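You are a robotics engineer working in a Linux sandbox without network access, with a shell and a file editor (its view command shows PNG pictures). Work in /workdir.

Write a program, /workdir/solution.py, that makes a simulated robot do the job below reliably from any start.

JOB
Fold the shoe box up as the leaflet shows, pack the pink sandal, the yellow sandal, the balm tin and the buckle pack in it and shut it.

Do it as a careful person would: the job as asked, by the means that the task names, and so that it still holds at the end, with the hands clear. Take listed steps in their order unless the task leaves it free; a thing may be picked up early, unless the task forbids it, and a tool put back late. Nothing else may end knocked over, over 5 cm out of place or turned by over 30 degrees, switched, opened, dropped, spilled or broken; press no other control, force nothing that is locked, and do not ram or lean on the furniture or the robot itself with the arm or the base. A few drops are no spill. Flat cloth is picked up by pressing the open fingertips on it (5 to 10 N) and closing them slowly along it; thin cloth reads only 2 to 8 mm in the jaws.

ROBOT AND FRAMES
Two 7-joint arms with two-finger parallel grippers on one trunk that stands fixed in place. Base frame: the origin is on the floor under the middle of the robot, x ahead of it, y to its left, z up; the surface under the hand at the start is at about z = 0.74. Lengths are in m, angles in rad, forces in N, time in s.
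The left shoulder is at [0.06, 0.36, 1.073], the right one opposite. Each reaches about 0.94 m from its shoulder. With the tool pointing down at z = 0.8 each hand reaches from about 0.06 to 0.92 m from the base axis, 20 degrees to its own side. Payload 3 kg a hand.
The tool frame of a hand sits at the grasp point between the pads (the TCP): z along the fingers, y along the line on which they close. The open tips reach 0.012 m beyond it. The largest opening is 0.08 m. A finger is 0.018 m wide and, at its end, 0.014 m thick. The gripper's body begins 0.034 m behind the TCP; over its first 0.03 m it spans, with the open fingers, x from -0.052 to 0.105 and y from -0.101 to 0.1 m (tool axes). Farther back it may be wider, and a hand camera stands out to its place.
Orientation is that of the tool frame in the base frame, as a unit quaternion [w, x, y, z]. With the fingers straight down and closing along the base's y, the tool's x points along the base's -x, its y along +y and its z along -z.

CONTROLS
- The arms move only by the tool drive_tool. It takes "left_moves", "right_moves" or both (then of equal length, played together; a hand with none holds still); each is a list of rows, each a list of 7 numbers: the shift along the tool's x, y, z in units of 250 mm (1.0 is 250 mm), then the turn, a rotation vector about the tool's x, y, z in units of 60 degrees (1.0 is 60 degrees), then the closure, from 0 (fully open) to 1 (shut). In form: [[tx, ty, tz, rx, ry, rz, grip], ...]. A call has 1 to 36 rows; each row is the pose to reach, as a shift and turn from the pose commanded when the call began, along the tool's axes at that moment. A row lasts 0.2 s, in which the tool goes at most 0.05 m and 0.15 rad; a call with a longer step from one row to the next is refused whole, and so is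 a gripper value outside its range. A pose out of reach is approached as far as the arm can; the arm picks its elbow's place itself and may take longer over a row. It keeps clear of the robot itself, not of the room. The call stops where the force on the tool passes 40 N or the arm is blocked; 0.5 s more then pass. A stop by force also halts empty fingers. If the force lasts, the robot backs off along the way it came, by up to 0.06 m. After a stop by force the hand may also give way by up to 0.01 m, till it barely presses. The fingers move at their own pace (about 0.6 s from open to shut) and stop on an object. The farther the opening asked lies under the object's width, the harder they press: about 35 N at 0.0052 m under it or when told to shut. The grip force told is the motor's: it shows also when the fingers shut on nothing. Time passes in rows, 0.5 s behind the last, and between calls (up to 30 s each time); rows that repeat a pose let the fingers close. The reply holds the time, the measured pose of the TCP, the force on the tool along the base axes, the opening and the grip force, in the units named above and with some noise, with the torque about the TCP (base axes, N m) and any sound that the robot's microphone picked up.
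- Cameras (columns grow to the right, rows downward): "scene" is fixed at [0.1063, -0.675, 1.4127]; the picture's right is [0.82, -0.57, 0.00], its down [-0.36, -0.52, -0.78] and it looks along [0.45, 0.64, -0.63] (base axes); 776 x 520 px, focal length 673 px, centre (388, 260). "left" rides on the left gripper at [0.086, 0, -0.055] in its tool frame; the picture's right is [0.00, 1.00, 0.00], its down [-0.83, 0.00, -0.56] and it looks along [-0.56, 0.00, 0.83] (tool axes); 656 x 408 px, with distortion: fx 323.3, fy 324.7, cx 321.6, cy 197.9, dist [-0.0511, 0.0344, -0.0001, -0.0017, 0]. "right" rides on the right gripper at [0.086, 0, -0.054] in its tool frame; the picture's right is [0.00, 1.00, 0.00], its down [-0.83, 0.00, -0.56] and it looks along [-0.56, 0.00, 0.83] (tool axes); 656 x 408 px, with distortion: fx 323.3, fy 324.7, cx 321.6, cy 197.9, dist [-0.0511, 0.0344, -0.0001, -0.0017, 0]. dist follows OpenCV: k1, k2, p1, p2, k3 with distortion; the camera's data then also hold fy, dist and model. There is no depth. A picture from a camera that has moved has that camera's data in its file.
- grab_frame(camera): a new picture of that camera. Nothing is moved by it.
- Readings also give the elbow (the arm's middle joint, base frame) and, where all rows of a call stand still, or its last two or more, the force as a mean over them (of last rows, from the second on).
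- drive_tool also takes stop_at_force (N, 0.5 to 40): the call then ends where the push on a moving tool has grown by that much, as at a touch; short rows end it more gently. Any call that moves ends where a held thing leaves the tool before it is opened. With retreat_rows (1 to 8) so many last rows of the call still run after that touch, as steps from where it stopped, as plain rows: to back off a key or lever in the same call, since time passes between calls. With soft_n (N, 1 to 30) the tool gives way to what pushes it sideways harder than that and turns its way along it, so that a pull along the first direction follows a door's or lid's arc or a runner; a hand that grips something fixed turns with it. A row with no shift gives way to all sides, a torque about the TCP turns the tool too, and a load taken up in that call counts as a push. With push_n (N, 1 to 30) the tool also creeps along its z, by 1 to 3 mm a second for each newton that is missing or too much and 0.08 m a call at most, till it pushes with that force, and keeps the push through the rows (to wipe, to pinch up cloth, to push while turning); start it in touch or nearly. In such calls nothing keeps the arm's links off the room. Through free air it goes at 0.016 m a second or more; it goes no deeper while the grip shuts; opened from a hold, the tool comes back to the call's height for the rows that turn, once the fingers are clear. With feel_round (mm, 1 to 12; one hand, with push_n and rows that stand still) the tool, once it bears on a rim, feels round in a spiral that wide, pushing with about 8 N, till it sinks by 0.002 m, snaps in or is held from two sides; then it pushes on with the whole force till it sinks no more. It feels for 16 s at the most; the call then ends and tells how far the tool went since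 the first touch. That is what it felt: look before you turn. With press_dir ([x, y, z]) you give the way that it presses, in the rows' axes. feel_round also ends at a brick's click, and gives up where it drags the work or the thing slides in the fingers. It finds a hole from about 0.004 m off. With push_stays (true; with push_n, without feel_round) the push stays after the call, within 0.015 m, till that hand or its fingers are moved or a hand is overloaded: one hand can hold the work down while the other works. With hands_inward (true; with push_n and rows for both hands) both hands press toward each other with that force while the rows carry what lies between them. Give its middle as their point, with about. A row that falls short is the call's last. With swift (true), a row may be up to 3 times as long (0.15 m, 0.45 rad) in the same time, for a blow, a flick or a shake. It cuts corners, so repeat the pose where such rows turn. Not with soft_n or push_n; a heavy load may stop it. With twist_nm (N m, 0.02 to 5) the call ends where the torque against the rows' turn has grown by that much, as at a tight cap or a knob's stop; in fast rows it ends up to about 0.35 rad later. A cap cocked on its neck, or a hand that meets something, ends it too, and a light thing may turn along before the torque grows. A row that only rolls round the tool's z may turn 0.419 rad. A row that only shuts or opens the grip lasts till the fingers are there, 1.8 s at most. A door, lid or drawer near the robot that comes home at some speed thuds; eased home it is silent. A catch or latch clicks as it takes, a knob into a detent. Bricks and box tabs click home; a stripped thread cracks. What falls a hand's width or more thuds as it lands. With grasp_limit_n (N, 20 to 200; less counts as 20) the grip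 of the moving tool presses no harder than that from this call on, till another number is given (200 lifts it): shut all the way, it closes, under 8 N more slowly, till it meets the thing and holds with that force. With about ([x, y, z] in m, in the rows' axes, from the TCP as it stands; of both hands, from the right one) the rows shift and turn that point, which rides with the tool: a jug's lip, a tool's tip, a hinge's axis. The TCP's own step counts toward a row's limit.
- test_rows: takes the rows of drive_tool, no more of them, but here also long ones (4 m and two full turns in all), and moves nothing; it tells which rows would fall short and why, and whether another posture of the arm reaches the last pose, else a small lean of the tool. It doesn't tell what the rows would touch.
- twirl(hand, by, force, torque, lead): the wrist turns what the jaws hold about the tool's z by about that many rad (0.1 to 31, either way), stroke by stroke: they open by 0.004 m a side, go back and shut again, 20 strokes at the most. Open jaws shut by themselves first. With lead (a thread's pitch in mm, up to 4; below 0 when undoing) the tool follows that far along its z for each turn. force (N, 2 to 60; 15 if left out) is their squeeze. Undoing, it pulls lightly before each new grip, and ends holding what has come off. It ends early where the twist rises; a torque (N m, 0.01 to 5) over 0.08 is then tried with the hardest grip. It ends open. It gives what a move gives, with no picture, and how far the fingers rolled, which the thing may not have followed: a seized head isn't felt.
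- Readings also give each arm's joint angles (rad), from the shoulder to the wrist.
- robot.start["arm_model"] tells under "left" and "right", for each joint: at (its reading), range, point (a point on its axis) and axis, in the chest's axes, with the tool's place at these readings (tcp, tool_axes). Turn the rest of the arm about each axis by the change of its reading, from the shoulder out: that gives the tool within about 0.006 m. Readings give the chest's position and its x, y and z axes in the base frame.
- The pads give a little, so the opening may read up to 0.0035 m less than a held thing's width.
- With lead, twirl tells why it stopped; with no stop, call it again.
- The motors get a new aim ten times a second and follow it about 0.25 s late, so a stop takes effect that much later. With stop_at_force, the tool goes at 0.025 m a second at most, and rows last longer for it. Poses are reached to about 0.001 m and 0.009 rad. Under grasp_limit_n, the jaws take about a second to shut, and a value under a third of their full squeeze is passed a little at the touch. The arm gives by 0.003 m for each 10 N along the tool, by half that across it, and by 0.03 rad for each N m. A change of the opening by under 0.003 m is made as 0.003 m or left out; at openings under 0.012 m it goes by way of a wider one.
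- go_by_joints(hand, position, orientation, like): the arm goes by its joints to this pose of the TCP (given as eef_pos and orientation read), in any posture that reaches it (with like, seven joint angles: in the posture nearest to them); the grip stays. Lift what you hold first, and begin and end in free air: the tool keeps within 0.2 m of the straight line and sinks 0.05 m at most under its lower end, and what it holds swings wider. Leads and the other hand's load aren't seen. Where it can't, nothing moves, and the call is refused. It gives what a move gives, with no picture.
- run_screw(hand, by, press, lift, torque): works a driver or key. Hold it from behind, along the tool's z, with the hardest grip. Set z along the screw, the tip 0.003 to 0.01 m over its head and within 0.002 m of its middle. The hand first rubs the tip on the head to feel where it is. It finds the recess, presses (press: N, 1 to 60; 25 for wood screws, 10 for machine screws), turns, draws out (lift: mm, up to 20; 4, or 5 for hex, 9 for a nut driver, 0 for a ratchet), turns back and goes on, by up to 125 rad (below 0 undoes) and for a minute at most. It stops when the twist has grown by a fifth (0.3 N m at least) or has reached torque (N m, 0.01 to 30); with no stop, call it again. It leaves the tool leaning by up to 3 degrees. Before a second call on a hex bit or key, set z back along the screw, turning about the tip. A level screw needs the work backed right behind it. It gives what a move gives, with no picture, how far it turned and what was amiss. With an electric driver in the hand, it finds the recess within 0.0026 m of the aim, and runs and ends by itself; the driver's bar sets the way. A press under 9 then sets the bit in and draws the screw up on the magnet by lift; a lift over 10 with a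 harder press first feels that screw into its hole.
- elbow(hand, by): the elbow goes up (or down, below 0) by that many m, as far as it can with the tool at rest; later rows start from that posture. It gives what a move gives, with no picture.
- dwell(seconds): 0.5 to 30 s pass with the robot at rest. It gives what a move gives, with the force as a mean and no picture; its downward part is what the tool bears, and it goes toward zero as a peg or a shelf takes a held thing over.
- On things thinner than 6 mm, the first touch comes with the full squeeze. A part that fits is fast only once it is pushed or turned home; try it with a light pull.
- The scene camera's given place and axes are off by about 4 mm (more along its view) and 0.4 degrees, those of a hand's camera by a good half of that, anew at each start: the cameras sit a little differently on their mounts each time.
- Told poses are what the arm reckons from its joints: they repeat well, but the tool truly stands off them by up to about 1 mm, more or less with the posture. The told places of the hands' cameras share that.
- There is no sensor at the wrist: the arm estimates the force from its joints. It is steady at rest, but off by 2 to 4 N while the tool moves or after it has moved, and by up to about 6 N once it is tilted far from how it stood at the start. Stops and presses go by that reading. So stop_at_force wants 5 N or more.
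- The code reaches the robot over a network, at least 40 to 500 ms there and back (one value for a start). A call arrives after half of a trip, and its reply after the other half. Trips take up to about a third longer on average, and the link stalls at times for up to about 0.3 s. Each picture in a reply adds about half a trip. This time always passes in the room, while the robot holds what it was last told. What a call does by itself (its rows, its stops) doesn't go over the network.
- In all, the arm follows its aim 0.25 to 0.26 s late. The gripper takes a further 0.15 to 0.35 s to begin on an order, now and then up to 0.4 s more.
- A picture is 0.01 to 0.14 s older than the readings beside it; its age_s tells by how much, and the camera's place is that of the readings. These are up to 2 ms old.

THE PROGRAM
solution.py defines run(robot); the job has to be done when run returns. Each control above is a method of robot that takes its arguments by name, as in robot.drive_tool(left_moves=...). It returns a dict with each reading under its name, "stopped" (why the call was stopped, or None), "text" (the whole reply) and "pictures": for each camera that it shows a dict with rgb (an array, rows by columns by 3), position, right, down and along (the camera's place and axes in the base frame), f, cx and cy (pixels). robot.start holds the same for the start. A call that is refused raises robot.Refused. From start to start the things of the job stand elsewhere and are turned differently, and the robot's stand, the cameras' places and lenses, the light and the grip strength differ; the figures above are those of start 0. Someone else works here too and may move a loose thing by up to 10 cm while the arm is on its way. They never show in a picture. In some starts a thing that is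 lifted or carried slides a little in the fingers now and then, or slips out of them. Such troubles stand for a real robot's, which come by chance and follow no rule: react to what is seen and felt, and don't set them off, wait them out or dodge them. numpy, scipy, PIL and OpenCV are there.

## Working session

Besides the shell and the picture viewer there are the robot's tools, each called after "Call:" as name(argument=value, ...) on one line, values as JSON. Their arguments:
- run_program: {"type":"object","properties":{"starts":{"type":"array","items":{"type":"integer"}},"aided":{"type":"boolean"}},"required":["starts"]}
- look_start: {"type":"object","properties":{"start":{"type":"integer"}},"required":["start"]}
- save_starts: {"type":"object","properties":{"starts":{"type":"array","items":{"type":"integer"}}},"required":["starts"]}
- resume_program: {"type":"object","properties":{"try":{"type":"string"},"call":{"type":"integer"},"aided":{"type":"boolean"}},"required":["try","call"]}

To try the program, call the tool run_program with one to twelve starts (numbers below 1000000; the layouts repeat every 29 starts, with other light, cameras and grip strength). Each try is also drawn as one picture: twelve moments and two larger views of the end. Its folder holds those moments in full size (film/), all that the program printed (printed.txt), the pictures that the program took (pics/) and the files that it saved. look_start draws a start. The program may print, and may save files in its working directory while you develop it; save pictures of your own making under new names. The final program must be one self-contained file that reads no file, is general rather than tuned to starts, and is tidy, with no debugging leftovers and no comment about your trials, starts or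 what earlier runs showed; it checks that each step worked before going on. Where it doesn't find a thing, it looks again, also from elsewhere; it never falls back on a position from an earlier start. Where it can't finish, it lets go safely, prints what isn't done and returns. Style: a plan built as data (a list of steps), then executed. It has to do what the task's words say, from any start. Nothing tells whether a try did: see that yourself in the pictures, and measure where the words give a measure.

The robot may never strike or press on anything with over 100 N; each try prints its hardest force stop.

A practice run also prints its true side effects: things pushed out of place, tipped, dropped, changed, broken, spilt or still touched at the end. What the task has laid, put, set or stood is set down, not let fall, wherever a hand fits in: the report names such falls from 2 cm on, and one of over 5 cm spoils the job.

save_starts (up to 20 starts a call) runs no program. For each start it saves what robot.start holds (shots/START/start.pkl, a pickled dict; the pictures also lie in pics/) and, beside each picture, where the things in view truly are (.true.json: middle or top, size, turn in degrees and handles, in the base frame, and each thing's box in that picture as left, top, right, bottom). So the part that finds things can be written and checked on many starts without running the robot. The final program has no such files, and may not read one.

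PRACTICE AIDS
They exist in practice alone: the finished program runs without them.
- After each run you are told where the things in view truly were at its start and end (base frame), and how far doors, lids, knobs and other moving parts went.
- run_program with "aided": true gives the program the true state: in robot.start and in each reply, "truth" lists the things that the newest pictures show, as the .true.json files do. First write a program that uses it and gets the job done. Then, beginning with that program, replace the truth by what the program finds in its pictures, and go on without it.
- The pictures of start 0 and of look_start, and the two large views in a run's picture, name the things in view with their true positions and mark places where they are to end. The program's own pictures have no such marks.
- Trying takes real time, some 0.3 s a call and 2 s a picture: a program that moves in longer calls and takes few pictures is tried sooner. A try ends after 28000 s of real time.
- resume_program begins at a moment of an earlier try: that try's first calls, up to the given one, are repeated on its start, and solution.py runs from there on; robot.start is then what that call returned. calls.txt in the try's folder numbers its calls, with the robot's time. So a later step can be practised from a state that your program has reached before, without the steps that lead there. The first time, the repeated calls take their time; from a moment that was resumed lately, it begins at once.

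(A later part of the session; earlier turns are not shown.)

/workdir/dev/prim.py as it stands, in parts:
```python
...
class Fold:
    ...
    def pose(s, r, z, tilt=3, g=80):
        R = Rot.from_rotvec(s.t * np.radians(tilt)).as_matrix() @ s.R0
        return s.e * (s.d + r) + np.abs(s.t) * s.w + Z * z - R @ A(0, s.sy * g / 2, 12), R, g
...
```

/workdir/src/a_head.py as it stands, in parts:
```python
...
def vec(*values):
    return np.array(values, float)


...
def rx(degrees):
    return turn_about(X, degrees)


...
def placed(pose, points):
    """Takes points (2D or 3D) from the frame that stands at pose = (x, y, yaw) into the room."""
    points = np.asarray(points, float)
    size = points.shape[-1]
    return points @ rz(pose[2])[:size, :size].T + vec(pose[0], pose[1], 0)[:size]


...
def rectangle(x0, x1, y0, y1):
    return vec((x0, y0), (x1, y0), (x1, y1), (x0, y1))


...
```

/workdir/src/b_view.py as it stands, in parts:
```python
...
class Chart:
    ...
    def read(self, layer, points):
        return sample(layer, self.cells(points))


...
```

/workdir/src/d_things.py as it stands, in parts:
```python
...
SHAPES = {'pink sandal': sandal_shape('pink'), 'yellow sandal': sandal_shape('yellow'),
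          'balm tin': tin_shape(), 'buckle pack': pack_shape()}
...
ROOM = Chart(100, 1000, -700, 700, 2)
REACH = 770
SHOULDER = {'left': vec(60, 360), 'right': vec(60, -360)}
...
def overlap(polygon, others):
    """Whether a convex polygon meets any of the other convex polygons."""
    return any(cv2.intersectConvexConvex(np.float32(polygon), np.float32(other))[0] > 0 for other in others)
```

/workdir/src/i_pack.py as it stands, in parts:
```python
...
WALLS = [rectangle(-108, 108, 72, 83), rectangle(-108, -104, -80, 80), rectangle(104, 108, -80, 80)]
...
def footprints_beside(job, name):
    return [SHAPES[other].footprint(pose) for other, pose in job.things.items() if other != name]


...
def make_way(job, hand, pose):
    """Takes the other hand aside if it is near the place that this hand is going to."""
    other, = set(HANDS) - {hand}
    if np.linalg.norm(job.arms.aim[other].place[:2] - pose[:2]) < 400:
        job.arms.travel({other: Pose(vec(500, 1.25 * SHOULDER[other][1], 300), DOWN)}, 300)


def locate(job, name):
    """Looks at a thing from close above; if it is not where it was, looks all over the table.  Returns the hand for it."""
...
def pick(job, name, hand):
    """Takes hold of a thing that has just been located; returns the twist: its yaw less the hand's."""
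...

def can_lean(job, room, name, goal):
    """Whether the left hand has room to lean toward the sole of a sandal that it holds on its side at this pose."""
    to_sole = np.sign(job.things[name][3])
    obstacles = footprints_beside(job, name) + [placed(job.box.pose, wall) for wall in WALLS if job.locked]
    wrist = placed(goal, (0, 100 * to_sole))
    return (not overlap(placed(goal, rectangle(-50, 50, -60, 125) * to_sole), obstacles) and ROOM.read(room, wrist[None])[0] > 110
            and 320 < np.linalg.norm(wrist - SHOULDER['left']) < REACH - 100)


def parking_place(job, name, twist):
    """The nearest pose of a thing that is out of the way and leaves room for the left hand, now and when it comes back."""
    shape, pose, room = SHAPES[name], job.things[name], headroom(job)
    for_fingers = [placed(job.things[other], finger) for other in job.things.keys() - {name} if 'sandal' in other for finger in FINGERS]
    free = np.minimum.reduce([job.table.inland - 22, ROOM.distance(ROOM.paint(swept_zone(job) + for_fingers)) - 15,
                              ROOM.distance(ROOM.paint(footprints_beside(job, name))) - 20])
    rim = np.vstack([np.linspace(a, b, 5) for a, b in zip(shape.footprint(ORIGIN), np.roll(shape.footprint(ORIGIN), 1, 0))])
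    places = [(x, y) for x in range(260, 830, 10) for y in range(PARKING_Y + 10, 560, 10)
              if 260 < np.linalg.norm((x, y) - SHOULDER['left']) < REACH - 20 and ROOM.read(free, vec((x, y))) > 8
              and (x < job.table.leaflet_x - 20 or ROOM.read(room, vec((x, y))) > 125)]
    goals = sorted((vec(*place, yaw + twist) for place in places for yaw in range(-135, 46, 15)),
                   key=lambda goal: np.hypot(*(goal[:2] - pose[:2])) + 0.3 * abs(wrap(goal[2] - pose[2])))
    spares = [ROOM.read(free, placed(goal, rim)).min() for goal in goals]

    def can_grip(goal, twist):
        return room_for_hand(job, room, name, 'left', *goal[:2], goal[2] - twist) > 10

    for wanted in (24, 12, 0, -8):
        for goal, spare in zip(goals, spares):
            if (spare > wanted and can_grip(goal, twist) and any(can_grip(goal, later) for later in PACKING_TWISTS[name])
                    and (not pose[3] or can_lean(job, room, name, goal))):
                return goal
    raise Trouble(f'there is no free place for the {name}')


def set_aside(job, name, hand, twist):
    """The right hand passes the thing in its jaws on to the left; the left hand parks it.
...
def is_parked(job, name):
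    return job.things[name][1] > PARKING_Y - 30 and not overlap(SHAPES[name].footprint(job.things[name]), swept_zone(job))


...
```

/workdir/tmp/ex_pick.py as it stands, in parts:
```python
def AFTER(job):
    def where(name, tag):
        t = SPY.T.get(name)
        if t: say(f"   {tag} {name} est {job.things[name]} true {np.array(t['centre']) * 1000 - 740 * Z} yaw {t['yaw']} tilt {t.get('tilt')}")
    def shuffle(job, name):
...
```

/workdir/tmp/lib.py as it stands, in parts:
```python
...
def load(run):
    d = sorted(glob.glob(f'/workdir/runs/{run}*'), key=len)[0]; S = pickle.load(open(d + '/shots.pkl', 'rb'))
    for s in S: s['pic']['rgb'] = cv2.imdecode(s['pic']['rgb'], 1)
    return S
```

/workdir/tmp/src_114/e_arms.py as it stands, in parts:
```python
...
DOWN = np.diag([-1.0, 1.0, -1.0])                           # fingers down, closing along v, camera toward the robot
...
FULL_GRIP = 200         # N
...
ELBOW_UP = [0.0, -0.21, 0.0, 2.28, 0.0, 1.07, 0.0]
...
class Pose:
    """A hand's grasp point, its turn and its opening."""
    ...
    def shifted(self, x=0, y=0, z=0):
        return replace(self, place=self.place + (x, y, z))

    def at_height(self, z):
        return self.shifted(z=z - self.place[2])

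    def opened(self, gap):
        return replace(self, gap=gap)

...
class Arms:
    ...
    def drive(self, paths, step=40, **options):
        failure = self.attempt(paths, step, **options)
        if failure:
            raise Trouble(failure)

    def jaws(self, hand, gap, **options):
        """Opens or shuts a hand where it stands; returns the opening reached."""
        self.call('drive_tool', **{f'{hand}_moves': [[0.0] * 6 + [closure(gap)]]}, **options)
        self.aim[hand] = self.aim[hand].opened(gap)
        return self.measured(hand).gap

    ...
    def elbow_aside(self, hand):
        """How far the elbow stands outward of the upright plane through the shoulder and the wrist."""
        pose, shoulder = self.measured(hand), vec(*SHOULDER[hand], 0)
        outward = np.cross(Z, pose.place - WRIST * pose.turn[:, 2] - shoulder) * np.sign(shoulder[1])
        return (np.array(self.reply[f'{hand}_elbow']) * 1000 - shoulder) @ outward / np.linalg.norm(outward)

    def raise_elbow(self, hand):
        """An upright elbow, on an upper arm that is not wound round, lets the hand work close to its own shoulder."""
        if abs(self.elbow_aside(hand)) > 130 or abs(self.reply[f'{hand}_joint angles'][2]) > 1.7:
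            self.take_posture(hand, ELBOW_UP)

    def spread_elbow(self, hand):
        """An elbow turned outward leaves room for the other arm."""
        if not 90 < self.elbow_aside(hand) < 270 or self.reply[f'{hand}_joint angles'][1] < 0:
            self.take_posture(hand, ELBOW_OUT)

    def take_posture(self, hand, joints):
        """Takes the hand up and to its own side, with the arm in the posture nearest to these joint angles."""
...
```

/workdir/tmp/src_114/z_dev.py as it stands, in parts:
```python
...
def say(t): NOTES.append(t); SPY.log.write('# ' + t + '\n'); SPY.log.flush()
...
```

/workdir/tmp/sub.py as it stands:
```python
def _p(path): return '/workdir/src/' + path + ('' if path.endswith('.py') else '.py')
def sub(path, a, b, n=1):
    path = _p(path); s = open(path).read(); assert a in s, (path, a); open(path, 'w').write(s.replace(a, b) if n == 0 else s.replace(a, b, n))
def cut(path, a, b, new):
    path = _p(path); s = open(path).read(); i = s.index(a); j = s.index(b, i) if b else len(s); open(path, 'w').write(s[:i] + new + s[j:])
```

View /workdir/runs/119_start152/film.png

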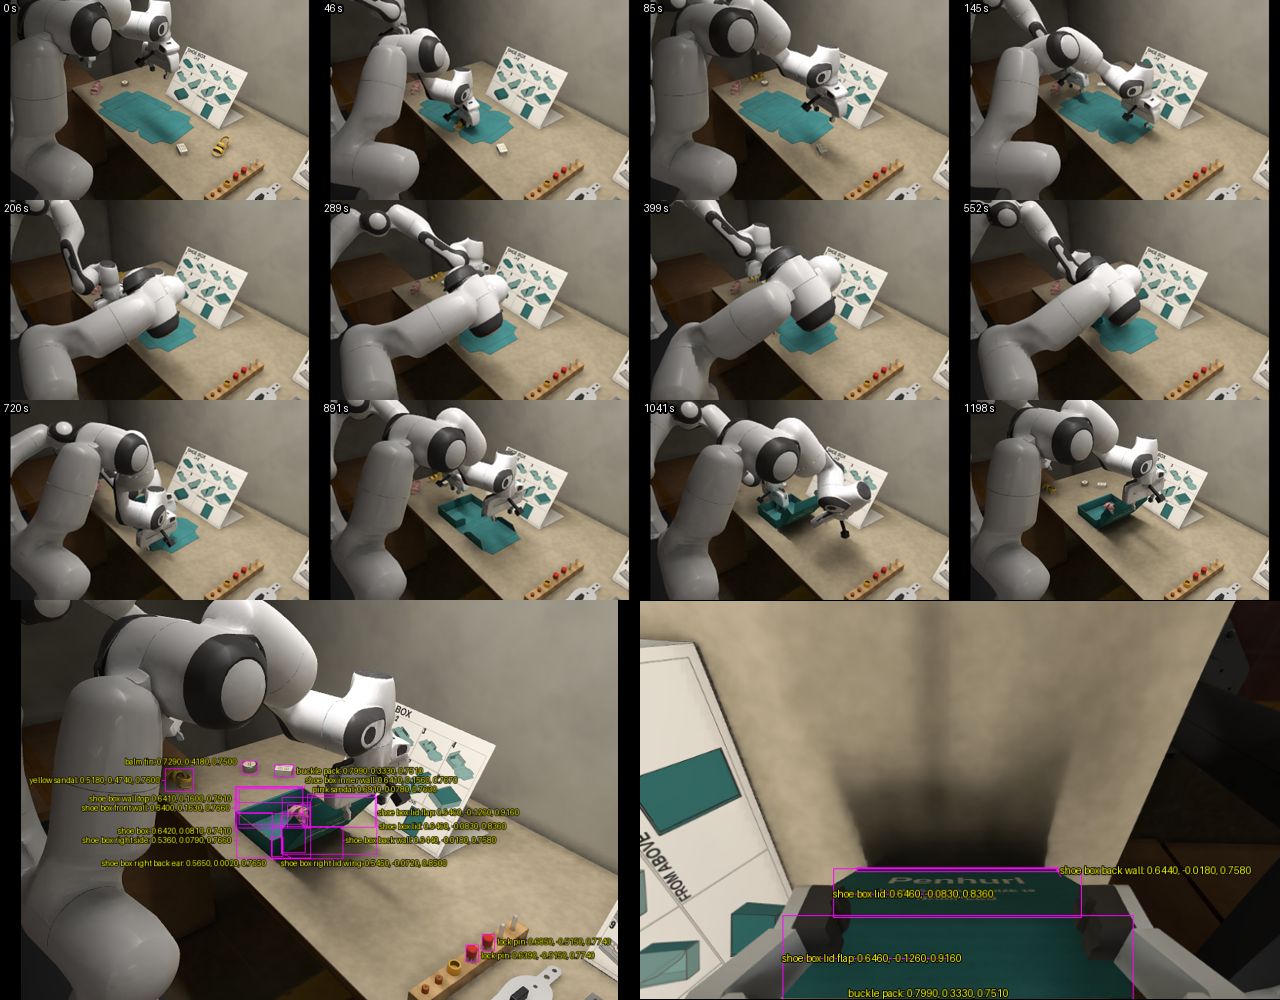

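```bash
cd /workdir && python3 - <<'E'
import glob, re, numpy as np, collections, pickle
M = collections.defaultdict(list)
for f in glob.glob('runs/10[45]*/log.txt') + glob.glob('runs/089*/log.txt'):
    for l in open(f):
        m = re.search(r'^\d+ \d+s (\w+):.*q\[(.*?)\] \[(.*?)\]', l)
        if m: M[m[1]].append([[float(x) for x in m[k].split()] for k in (2, 3)])
for k, v in M.items():
    v = np.array(v); print(k, len(v), 'j5', v[:, :, 4].min(0), v[:, :, 4].max(0), 'j6', v[:, :, 5].min(0), v[:, :, 5].max(0))
s = pickle.load(open('shots/0/start.pkl', 'rb')); print([j['range'] for j in s['arm_model']['left']['joints']] if 'joints' in s['arm_model']['left'] else s['arm_model']['left'])
E
```

```text
survey_views 63 j5 [ 0.  -0.1] [0.2 0.1] j6 [1.1 1.1] [1.7 1.7]
survey 20 j5 [-0.2 -0.1] [-0.   0.1] j6 [0.6 0.6] [1.  0.9]
locate 200 j5 [-0.4 -1.5] [0.7 1.2] j6 [0.5 0.2] [1.4 1.2]
pick 600 j5 [-1.3 -1.5] [0.7 1.4] j6 [-0.1 -0.1] [1.2 1.2]
make_way 42 j5 [-0.1 -0.4] [0.2 0.8] j6 [ 0.7 -0. ] [1.2 1.4]
set_down 593 j5 [-1.2 -1.5] [0.8 1.2] j6 [-0.1 -0.1] [1.  1.2]
take_by_ends 156 j5 [-0.9 -1.1] [1.5 0.8] j6 [-0.1 -0.2] [1.  0.9]
square_up 151 j5 [-1. -1.] [1.6 1. ] j6 [-0.  -0.1] [1.  0.8]
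take_posture 713 j5 [-1.8 -1.5] [1.  2.9] j6 [ 0.1 -0.6] [1.4 1.3]
hold 918 j5 [-1.8 -1.5] [1.  0.1] j6 [ 0.1 -0.2] [1.2 1.2]
press 303 j5 [-1.8 -1.5] [1.7 0.1] j6 [ 0.1 -0.2] [1.  1.1]
lift_edge 1425 j5 [-1.4 -1.4] [1.7 0.6] j6 [-0.1 -0.2] [1.  1.2]
bear_on_edge 244 j5 [-1.3 -1.4] [1.7 0.7] j6 [-0.1 -0.1] [0.9 1.1]
prise 645 j5 [-1.3 -1.4] [1.2 0.7] j6 [ 0.1 -0. ] [1.1 1.3]
let_go 206 j5 [-1.1 -1. ] [0.8 1.2] j6 [0.3 0.2] [0.9 1.1]
swing 1058 j5 [-1.2 -1.5] [1.1 0.8] j6 [0.1 0.1] [1.1 1.2]
crease_side 80 j5 [-0.6 -1.5] [ 0.6 -1. ] j6 [0.3 0.3] [1.  0.8]
lean_out 32 j5 [-0.8 -1.5] [ 0.7 -1. ] j6 [0.3 0.2] [0.9 0.8]
fold_ear 506 j5 [-1.8 -1.5] [0.9 0.1] j6 [0.1 0.2] [1.  1.1]
raise_front 120 j5 [-0.7 -0.7] [ 1.2 -0.2] j6 [ 0.  -0.2] [0.7 0.6]
right_sides 80 j5 [-0.5 -1.5] [ 0.3 -1. ] j6 [0.3 0.3] [1.  0.8]
roll_in 100 j5 [-0.9 -1.5] [ 0.1 -1. ] j6 [0.1 0.3] [0.7 0.8]
lock_tabs 244 j5 [-0.9 -1.5] [ 0.3 -1. ] j6 [-0.1  0.3] [0.5 0.8]
press_home 108 j5 [-1.  -1.5] [0.1 1.2] j6 [0.1 0.2] [0.7 0.8]
close_front 40 j5 [-0.3 -1.5] [ 0.3 -1. ] j6 [0.4 0.3] [0.7 0.8]
crease_wing 80 j5 [-1.2 -1. ] [-0.9  0.2] j6 [0.1 0.3] [0.7 1.2]
crease_flap 40 j5 [-1.  -0.2] [-0.7  0.5] j6 [0.3 0.3] [0.7 0.8]
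raise_lid 220 j5 [-1.  -0.7] [0.5 1.2] j6 [ 0.3 -0. ] [1.1 1.2]
reseat_front 24 j5 [-1.  -0.7] [-0.1  1.2] j6 [0.2 0.2] [0.8 0.8]
pack 50 j5 [-1.  -0.7] [0.5 1.2] j6 [0.7 0.2] [1.2 0.9]
withdraw 71 j5 [-0.8 -1.4] [1.2 2.5] j6 [ 0.3 -0.6] [1.4 1.1]
lies_at 107 j5 [-0.9 -0.6] [0.8 0.9] j6 [0.3 0.4] [1. 1.]
part_sandals 210 j5 [-1.1 -0.6] [ 0.6 -0. ] j6 [0.2 0.7] [1.  0.9]
shut_lid 487 j5 [-0.8 -1.4] [1.5 2.2] j6 [ 0.  -0.6] [1.2 1.4]
test 4 j5 [0.1 0. ] [0.1 0. ] j6 [0.7 0.8] [0.8 0.8]
put_in_box 88 j5 [-0.9 -0.5] [0.3 1.4] j6 [ 0.7 -0.1] [1.1 0.9]
lies_in_box 162 j5 [-0.8 -0.5] [0.6 0.9] j6 [0.5 0.5] [1.3 1.2]
{'at': [0.07819, -0.28606, 0.11292, 2.46214, 0.03927, 0.96482, 0.16336], 'range': [[-2.86234, 2.86234], [-1.72788, 1.72788], [-2.86234, 2.86234], [0.10472, 3.03687], [-2.86234, 2.86234], [-0.57596, 3.12414], [-3.64774, 2.07694]], 'point': [[0.06, 0.36, 0.0], [0.06, 0.36, 0.0], [-0.0289, 0.367, 0.3032], [0.0488, 0.3516, 0.3263], [0.4058, 0.289, 0.1751], [0.4058, 0.289, 0.1751], [0.4926, 0.2746, 0.068]], 'axis': [[0.0, 0.0, -1.0], [0.0782, 0.9969, 0.0], [0.2813, -0.0221, -0.9594], [0.1854, 0.9821, 0.0318], [-0.8105, 0.1346, 0.5701], [0.1635, 0.9865, -0.0004], [0.0007, 0.0003, 1.0]], 'slides': [False, False, False, False, False, False, False], 'tcp': [0.4925, 0.2746, -0.032], 'tool_axes': [[-1.0, 0.0009, 0.0007], [0.0009, 1.0, -0.0003], [-0.0007, -0.0003, -1.0]]}
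```

```bash
cd /workdir/tmp && python3 - <<'E'
from sub import *
cut('i_pack', "def can_lean(job", "def parking_place", '''def can_lean(job, room, name, goal):
    """Whether the left hand, holding a sandal on its side at this pose, can lean toward the sole and away from its shoulder."""
    to_sole = np.sign(job.things[name][3])
    obstacles = footprints_beside(job, name) + [placed(job.box.pose, wall) for wall in WALLS if job.locked]
    grasp, wrist = placed(goal, [(0, 0), (0, 100 * to_sole)])
    return (not overlap(placed(goal, rectangle(-50, 50, -60, 125) * to_sole), obstacles) and ROOM.read(room, vec(wrist)) > 110
            and np.linalg.norm(grasp - SHOULDER['left']) < np.linalg.norm(wrist - SHOULDER['left']) < REACH - 80)


''')
cut('e_arms', "    def raise_elbow", "    def spread_elbow", '''    def raise_elbow(self, hand):
        """An upright elbow, on an arm that is not wound round, lets the hand work close to its own shoulder."""
        upper_arm_roll, forearm_roll = np.abs(self.reply[f'{hand}_joint angles'])[[2, 4]]
        if abs(self.elbow_aside(hand)) > 130 or upper_arm_roll > 1.7 or forearm_roll > 2:
            self.take_posture(hand, ELBOW_UP)

''')
E
cd .. && ./build.py from=f152:23 peek=1
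```

```text
resume f152 call 547
```

Call:
resume_program(try="118_start152", call=547, aided=true)

```text
start 152: the program ran to its end; ended at 1365 s after 123 calls; force stops 0; side effects: none; picture: runs/120_start152/film.png
truly, at the start (base frame, m): shoe box middle [0.63, 0.145, 0.741], turned -170.0 degrees; pink sandal middle [0.557, 0.462, 0.76], turned -135.0 degrees; shoe box inside top [0.63, 0.143, 0.743], turned -170.0 degrees; yellow sandal middle [0.753, -0.349, 0.76], turned -165.0 degrees; balm tin middle [0.729, 0.418, 0.75], turned -124.0 degrees; buckle pack middle [0.609, -0.254, 0.751], turned 69.0 degrees; shoe box right front ear middle [0.482, 0.227, 0.741], turned to -0.0 degrees (shut 90.0, open 0.0); shoe box inner wall middle [0.601, 0.304, 0.741], turned to -0.0 degrees (shut 90.0, open 0.0); shoe box wall top middle [0.606, 0.277, 0.741], turned to -0.0 degrees (shut 90.0, open 0.0); shoe box front wall middle [0.611, 0.249, 0.741], turned to -0.0 degrees (shut 90.0, open 0.0); shoe box right lid wing middle [0.548, -0.084, 0.741], turned to 0.0 degrees (shut 90.0, open 0.0); shoe box right side middle [0.501, 0.121, 0.741], turned to 0.0 degrees (shut 90.0, open 0.0); shoe box lid middle [0.667, -0.059, 0.741], turned to 0.0 degrees (shut 90.0, open 0.0); shoe box lid flap middle [0.684, -0.154, 0.741], turned to 0.0 degrees (shut 90.0, open 0.0); shoe box right back ear middle [0.52, 0.017, 0.741], turned to 0.0 degrees (shut 90.0, open 0.0); shoe box back wall middle [0.649, 0.04, 0.741], turned to -0.0 degrees (shut 90.0, open 0.0)
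truly, at the end (base frame, m): shoe box middle [0.639, 0.08, 0.741], turned -179.0 degrees; shoe box wall top middle [0.637, 0.158, 0.791], turned to 89.5 degrees (shut 90.0, open 0.0); shoe box front wall middle [0.637, 0.162, 0.766], turned to 89.4 degrees (shut 90.0, open 0.0); shoe box inner wall middle [0.637, 0.154, 0.767], turned to 89.6 degrees (shut 90.0, open 0.0); shoe box lid flap middle [0.637, 0.15, 0.765], turned to 85.2 degrees (shut 90.0, open 0.0); shoe box lid middle [0.639, 0.073, 0.788], turned to 94.5 degrees (shut 90.0, open 0.0); shoe box left lid wing middle [0.738, 0.078, 0.769], turned to 99.6 degrees (shut 90.0, open 0.0); shoe box right lid wing middle [0.539, 0.073, 0.769], turned to 95.9 degrees (shut 90.0, open 0.0); shoe box right side middle [0.533, 0.077, 0.766], turned to 91.4 degrees (shut 90.0, open 0.0); shoe box left side middle [0.746, 0.082, 0.766], turned to 89.9 degrees (shut 90.0, open 0.0); shoe box back wall middle [0.641, -0.003, 0.766], turned to 87.6 degrees (shut 90.0, open 0.0); lock pin middle [0.639, -0.515, 0.774], turned -90.0 degrees; lock pin middle [0.685, -0.515, 0.774], turned -90.0 degrees; box leaflet middle [0.95, -0.039, 0.873], turned -91.0 degrees; pouring bush middle [0.593, -0.515, 0.779], turned -90.0 degrees; guide pin middle [0.727, -0.515, 0.782], turned -90.0 degrees
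truly, parts that move: shoe box right front ear turns from 90 (shut) to 0 (open) degrees: -0 at the start, -0 to 89.6 on the way, 89.6 at the end; shoe box inner wall turns from 90 (shut) to 0 (open) degrees: -0 at the start, -0 to 89.6 on the way, 89.6 at the end; shoe box wall top turns from 90 (shut) to 0 (open) degrees: -0 at the start, -0 to 89.6 on the way, 89.5 at the end; shoe box front wall turns from 90 (shut) to 0 (open) degrees: -0 at the start, -0 to 89.4 on the way, 89.4 at the end; shoe box right lid wing turns from 90 (shut) to 0 (open) degrees: 0 at the start, 0 to 96.4 on the way, 95.9 at the end; shoe box right side turns from 90 (shut) to 0 (open) degrees: 0 at the start, 0 to 91.4 on the way, 91.4 at the end; shoe box lid turns from 90 (shut) to 0 (open) degrees: 0 at the start, 0 to 94.5 on the way, 94.5 at the end; shoe box lid flap turns from 90 (shut) to 0 (open) degrees: 0 at the start, 0 to 99.3 on the way, 85.2 at the end
END in step 27, 0 troubles, 214s real
```

```bash
cd /workdir && cat runs/120_start152/notes.txt | cut -c1-220; cat runs/120_start152/log.txt | cut -c1-150 | sed -n 5,30p; cat tmp/pick.py; ls runs/120_start152/pics | grep png | head -20
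```

```text
23 @547 1147s pack the yellow sandal
   549 look0 d[-3.  -3.4] 0.2 err [-1.9 -3. ] 0.4
   577 peek6 over yellow sandal pink[48.9 -3.9] yell[-52.1  -5.1]
24 @577 1208s make room between the sandals
   579 look7 d[ 0.2 -0.4] 0.0 err [-1.7 -3.4] 0.4
   584 peek8 parted pink[53.9 -3.9] yell[-56.1  -6. ]
   587 look9 d[-1.7  0.4] -0.1 err [-2.4 -4.1] 0.3
   592 peek10 parted pink[58.9 -4. ] yell[-62.1  -5.9]
25 @592 1238s pack the balm tin
   595 look11 d[-0.8  0.1] 0.0 err [-2.3 -4. ] 0.3 lid=0(9)
   611 peek15 over balm tin pink[63.  -3.1] yell[-65.1  -4.9] balm[ -1.4 -25. ]
26 @611 1273s pack the buckle pack
   613 look16 d[-1.1 -0.2] -0.1 err [-1.3 -3.2] 0.2 lid=-1(9)
   629 peek20 over buckle pack pink[63.  -3.1] yell[-65.1  -4.9] balm[ -1.4 -25. ] buck[ 0.6 32. ]
27 @629 1307s shut the lid
   637 look21 d[ 0. -0.] -0.1 err [-1.3 -3.2] 0.1 lid=-1(9)
   641 peek22 pushed RF[-1.8  0.1  2.6] at [ 1.5 96.6 42.5] F[ 2.2 -1.  -0.8] g58.8 box [1.2 0.2] tilt 0 bw=82.5 lid=15.5 fla=47.6 nw=96.3 nbe=90.3
   643 peek23 astride RF[ 0.9 -1.   4.1] at [ 1.5 97.1 42.5] F[ 2.3 -0.7 -0.7] g58.8 box [1.3 1.2] tilt 0 bw=90.5 lid=41.9 fla=47.4 nw=96.3 nbe=90.3
   646 peek24 rest 29.9 RF[-2.  -1.1  5.9] at [  0.3 154.3 145. ] F[ 2.1 -0.1 -0.4] g58.8 box [1.4 6.2] tilt 0 bw=90.5 lid=56.6 fla=47.4 nw=96.3 nbe=90.3
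   648 peek25 rest 28.0 RF[-0.7  0.2  2.5] at [  0.4  91.4 119.3] F[2.4 0.8 1. ] g58.8 box [1.4 6.2] tilt 0 bw=90.5 lid=59.7 fla=63.9 nw=96.3 nbe=90.3
   650 peek26 rest 29.2 RF[-1.7 -3.3  2.5] at [  1.1  83.6 103.7] F[0.5 3.  1.1] g58.8 box [ 2.2 -0.8] tilt 0 bw=87.7 lid=66.9 fla=74.0 nw=96.3 nbe=90.2
   652 peek27 rest 29.6 RF[-2.1 -4.9  2.6] at [  1.5  74.8 103.4] F[3.  5.6 2.1] g58.8 box [ 2.2 -0.8] tilt 0 bw=86.0 lid=67.1 fla=93.0 nw=96.3 nbe=90.2
   654 peek28 rest 24.6 RF[-1.3 -5.8  3.3] at [ 1.9 76.6 92.3] F[3.  4.7 2.1] g58.8 box [ 3.2 -0.8] tilt 0 bw=86.2 lid=71.5 fla=96.0 nw=96.3 nbe=90.2
   656 peek29 rest 19.6 RF[-1.  -6.7  4.1] at [ 1.1 77.8 80.6] F[1.4 5.4 1. ] g58.8 box [ 3.2 -0.8] tilt 0 bw=86.2 lid=76.2 fla=99.3 nw=96.3 nbe=90.2
   658 peek30 rest 14.5 RF[ 1.1 -6.9  3.7] at [ 1.3 79.1 76. ] F[2.  6.5 0.7] g58.8 box [ 3.2 -1.8] tilt 0 bw=86.2 lid=80.6 fla=96.9 nw=96.3 nbe=89.9
   660 peek31 rest 9.8 RF[ 0.3 -4.3  3.5] at [ 1.1 80.9 71.2] F[2.6 3.2 0.8] g58.8 box [ 3.2 -1.8] tilt 0 bw=86.7 lid=84.4 fla=91.6 nw=96.3 nbe=89.5
   662 peek32 rest 9.3 RF[ 0.4 -1.3  3.8] at [  0.8 152.8 107.9] F[ 2.3 -1.4 -1. ] g58.8 box [2.3 1.2] tilt 0 bw=86.7 lid=84.4 fla=91.6 nw=96.3 nbe=89.5
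   665 peek33 rest -2.0 RF[-1.1  0.4  1.4] at [  0.8 153.  107.7] F[ 1.9 -1.2 -0.8] g58.8 box [2.3 2.2] tilt 0 bw=87.6 lid=94.5 fla=85.2 nw=95.9 nbe=89.5
   670 look34 d[-0.3 -1.9] 0.6 err [-2.5 -4.1] 0.7 bw=87(88) lid=89(94) fla=137(85)
END
550 1152s locate:1673 | l [90.1 428.5 198.7] F[0.9 -0.9 -0.6] g79.9 | r [0.9 -276.2 212.5] F[0.3 2. 2.2] g78.1 | q[-0.2 0.5 -0.1 1.7 0. 0.9 -0.2] [0.2
551 pic 1 left
552 1155s pick:1688 | l [105.2 453.7 119.6] F[1.2 -0.8 0.3] g79.9 | r [0.9 -276.2 212.4] F[-0.1 1.1 2.2] g78.1 | q[-0.3 0.7 0. 1.6 -0. 0.8 -0.7] [0.2 
553 pic 2 left
554 1157s pick:1697 | l [104.3 452.2 74.8] F[0.5 -0.7 0.8] g58.8 | r [0.9 -276.4 212.4] F[0. 1. 2.] g78.1 | q[-0.3 0.8 0. 1.6 -0. 0.8 -0.7] [0.2 0.3 0
555 1160s pick:1698 | l [103.5 452.3 30.3] F[1.6 -1.2 1.7] g58.8 | r [0.8 -276.4 212.4] F[-0.1 1.1 2. ] g78.1 | q[-0.3 0.9 0. 1.6 -0. 0.7 -0.7] [0.2 0
556 1162s pick:1700 | l [103.5 452.3 30.3] F[1.7 -1.2 1.6] g33.7 | r [0.9 -276.4 212.4] F[-0.1 1.1 2. ] g78.1 | q[-0.3 0.9 0. 1.6 -0. 0.7 -0.7] [0.2 0
557 1167s set_down:1717 | l [-36.4 372.4 132.1] F[0.1 0.3 1.6] g33.7 | r [0.7 -276.3 212.6] F[-0.8 2.3 2.6] g78.1 | q[0.3 0.4 -0.3 2.1 -0.6 0.9 0.7] [
558 1172s set_down:1719 | l [-36.5 371.8 36.1] F[0.7 -0.5 0.5] g33.7 | r [0.7 -276.3 212.5] F[-0.8 2.2 2.9] g78.1 | q[0.2 0.6 -0.3 2.1 -0.6 0.7 0.8] [
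559 1173s set_down:1722 | l [-36.6 371.8 36.1] F[0.8 -0.6 1. ] g53.6 | r [0.7 -276.3 212.5] F[-0.9 2.2 3. ] g78.1 | q[0.2 0.6 -0.3 2.1 -0.6 0.7 0.8] [
560 1175s set_down:1723 | l [-25.4 324. 111.8] F[-0.2 -0.2 0.5] g53.6 | r [0.8 -276.2 212.4] F[-1.5 1.9 2.6] g78.1 | q[0.3 0.5 -0.3 2.1 -0.6 0.9 0.7] 
561 1176s locate:1673 | l [-25.3 324.7 211.5] F[-0.2 0. 0.4] g53.6 | r [0.9 -276.3 212.4] F[-1.3 1.9 2.2] g78.1 | q[0.3 0.3 -0.3 2.1 -0.5 1.1 0.6] [0.
562 1178s locate:1673 | l [-31.2 354.1 200.3] F[1.3 -1.4 0.7] g79.9 | r [0.6 -276.1 212.7] F[-1.5 2.4 3. ] g78.1 | q[0.1 0.2 -0.2 2.2 0.1 0.8 -0.2] [0
563 pic 3 left
564 1180s pick:1688 | l [-33.1 344.7 119.6] F[1.3 -0.4 1.2] g79.9 | r [0.7 -276.4 212.6] F[-0.9 0.9 2.2] g78.1 | q[0.1 0.3 -0.2 2.2 0.1 0.6 0.2] [0.2 
565 pic 4 left
566 1183s pick:1697 | l [-31.9 349.2 64.6] F[2.7 -1.2 0.7] g67.7 | r [0.6 -276.3 212.6] F[-0.2 1.1 2.2] g78.1 | q[0.1 0.5 -0.2 2.2 0.2 0.5 0.1] [0.2 0
567 1186s pick:1698 | l [-31.6 348. 19.2] F[1.5 -1. 0. ] g67.7 | r [0.7 -276.4 212.5] F[0. 1. 2.1] g78.1 | q[0. 0.6 -0.1 2.2 0.2 0.4 0.1] [0.2 0.3 0.1
568 1188s pick:1700 | l [-31.9 348. 19.2] F[1.3 -0.9 0. ] g34.8 | r [0.7 -276.3 212.5] F[0. 1. 2.1] g78.1 | q[0. 0.6 -0.1 2.2 0.2 0.4 0.1] [0.2 0.3 0.
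569 1193s set_down:1717 | l [-49.3 -6. 131.5] F[0.5 -0.6 -0.1] g34.8 | r [0.7 -276.6 212.5] F[0.3 1.7 1.1] g78.1 | q[0.3 0.5 0.2 2. -0.2 0.7 -0.9] [0.
570 1200s set_down:1719 | l [-49.3 -6.1 22.2] F[1.7 -1.9 1.4] g34.4 | r [0.7 -276.3 212.6] F[0.3 2.1 0.8] g78.1 | q[0.3 0.7 0.2 2. -0.2 0.5 -0.9] [0.2
571 1201s set_down:1722 | l [-49.4 -6.1 22.2] F[1.8 -2.2 0.4] g53.3 | r [0.7 -276.3 212.5] F[0.2 2.2 0.8] g78.1 | q[0.3 0.7 0.2 2. -0.2 0.5 -0.9] [0.2
572 1202s set_down:1723 | l [-49. -5.1 111.8] F[1.8 -1.7 -0.9] g53.3 | r [0.8 -276.3 212.5] F[0.6 1.5 1. ] g78.1 | q[0.3 0.5 0.2 2. -0.2 0.7 -0.9] [0.
573 1203s lies_at:1815 | l [-49.1 -5.8 112. ] F[1.4 -1.3 -0.8] g53.3 | r [-0.4 -279.9 211.2] F[1.4 0.8 1.5] g78.1 | q[0.3 0.5 0.2 2. -0.2 0.7 -0.9] [0
574 1205s lies_at:1816 | l [-48.8 -5. 212. ] F[1. -0.8 -0.4] g53.3 | r [-0.2 -279.7 210.8] F[0.6 0.4 1.5] g78.1 | q[0.3 0.3 0.3 2. -0.1 0.9 -1. ] [0.2
575 1208s lies_at:1816 | l [-25.7 -0.8 211.5] F[1. -0.9 0.2] g79.9 | r [-0.1 -279.8 210.8] F[0.7 0.6 1.1] g78.1 | q[0.4 0.4 0. 1.9 -0. 0.9 0.5] [0.2 0
#!/usr/bin/env python3
# pick.py RUN cols scale name... -> tmp/a.png
import sys, cv2, numpy as np
run, cols, scale = sys.argv[1], int(sys.argv[2]), float(sys.argv[3]); ims = []
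for n in sys.argv[4:]:
    im = cv2.imread(f'/workdir/runs/{run}/pics/{n}.png'); im = (255 * (im / 255) ** 0.75).astype(np.uint8); cv2.putText(im, n, (5, 20), 0, 0.6, (0, 0, 255), 2); ims.append(im)
while len(ims) % cols: ims.append(np.zeros_like(ims[0]))
cv2.imwrite('/workdir/tmp/a.png', cv2.resize(np.vstack([np.hstack(ims[i:i + cols]) for i in range(0, len(ims), cols)]), None, fx=scale, fy=scale, interpolation=cv2.INTER_AREA))
608_left.png
610_left.png
612_left.png
622_left.png
624_left.png
636_left.png
637_left.png
639_left.png
644_left.png
647_left.png
652_left.png
655_left.png
657_left.png
659_left.png
671_left.png
672_left.png
674_left.png
676_left.png
678_left.png
689_left.png
```

```bash
cd /workdir && cat > tmp/x_topple.py <<'E'
def tell(job, name, tag):
    t = SPY.fresh.get(name)
    say(f'   {tag} {name} est {job.things[name]} true ' + (f"{np.array(t['centre']) * 1000} yaw {t['yaw']} tilt {t['tilt']}" if t else '?'))
def drop(job, name, sign):
    hand = locate(job, name); twist = pick(job, name, hand); arms = job.arms
    goal = parking_place(job, name, twist) if hand == 'left' and False else job.things[name]
    start = arms.aim[hand].at_height(140); arms.drive({hand: [start]})
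    mid = Pose(vec(job.box.pose[0], 150 * np.sign(SHOULDER[hand][1]) + (0 if 'sandal' in name else 60), 140), DOWN, 0)
    make_way(job, hand, mid.place)
    arms.drive({hand: [mid]}, step=25)
    side = -np.sign(SHOULDER[hand][1])
    lean = replace(mid, turn=rx(side * 80) @ DOWN).at_height(108)
    arms.drive({hand: [lean.at_height(140), lean]}, step=25)
    job.carried = None
    arms.jaws(hand, 80)
    back = lean.shifted(*-90 * lean.turn[:, 2]).opened(80)
    arms.drive({hand: [back]}, step=45, grasp_limit_n=FULL_GRIP)
    arms.drive({hand: [replace(back.at_height(200), turn=DOWN)]})
    job.things[name][:2] = mid.place[:2]
def mend(job, name):
    for _ in range(4):
        SPY.fresh = {}
        hand = locate(job, name); tell(job, name, 'seen')
        if is_parked(job, name) and not job.things[name][3]: return
        set_aside(job, name, hand, pick(job, name, hand))
_carry_out = carry_out
def carry_out(job, title, action, *a):
    ok = _carry_out(job, title, action, *a)
    if not ok and action is mend: tell(job, a[0], 'LOST'); job.things.pop(a[0])
    return True
PLAN = PLAN[:1] + [s for n in SHAPES for s in ((f'drop {n}', drop, n, 1), (f'mend {n}', mend, n))]
E
./build.py extra=tmp/x_topple.py
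```

```text
(no output)
```

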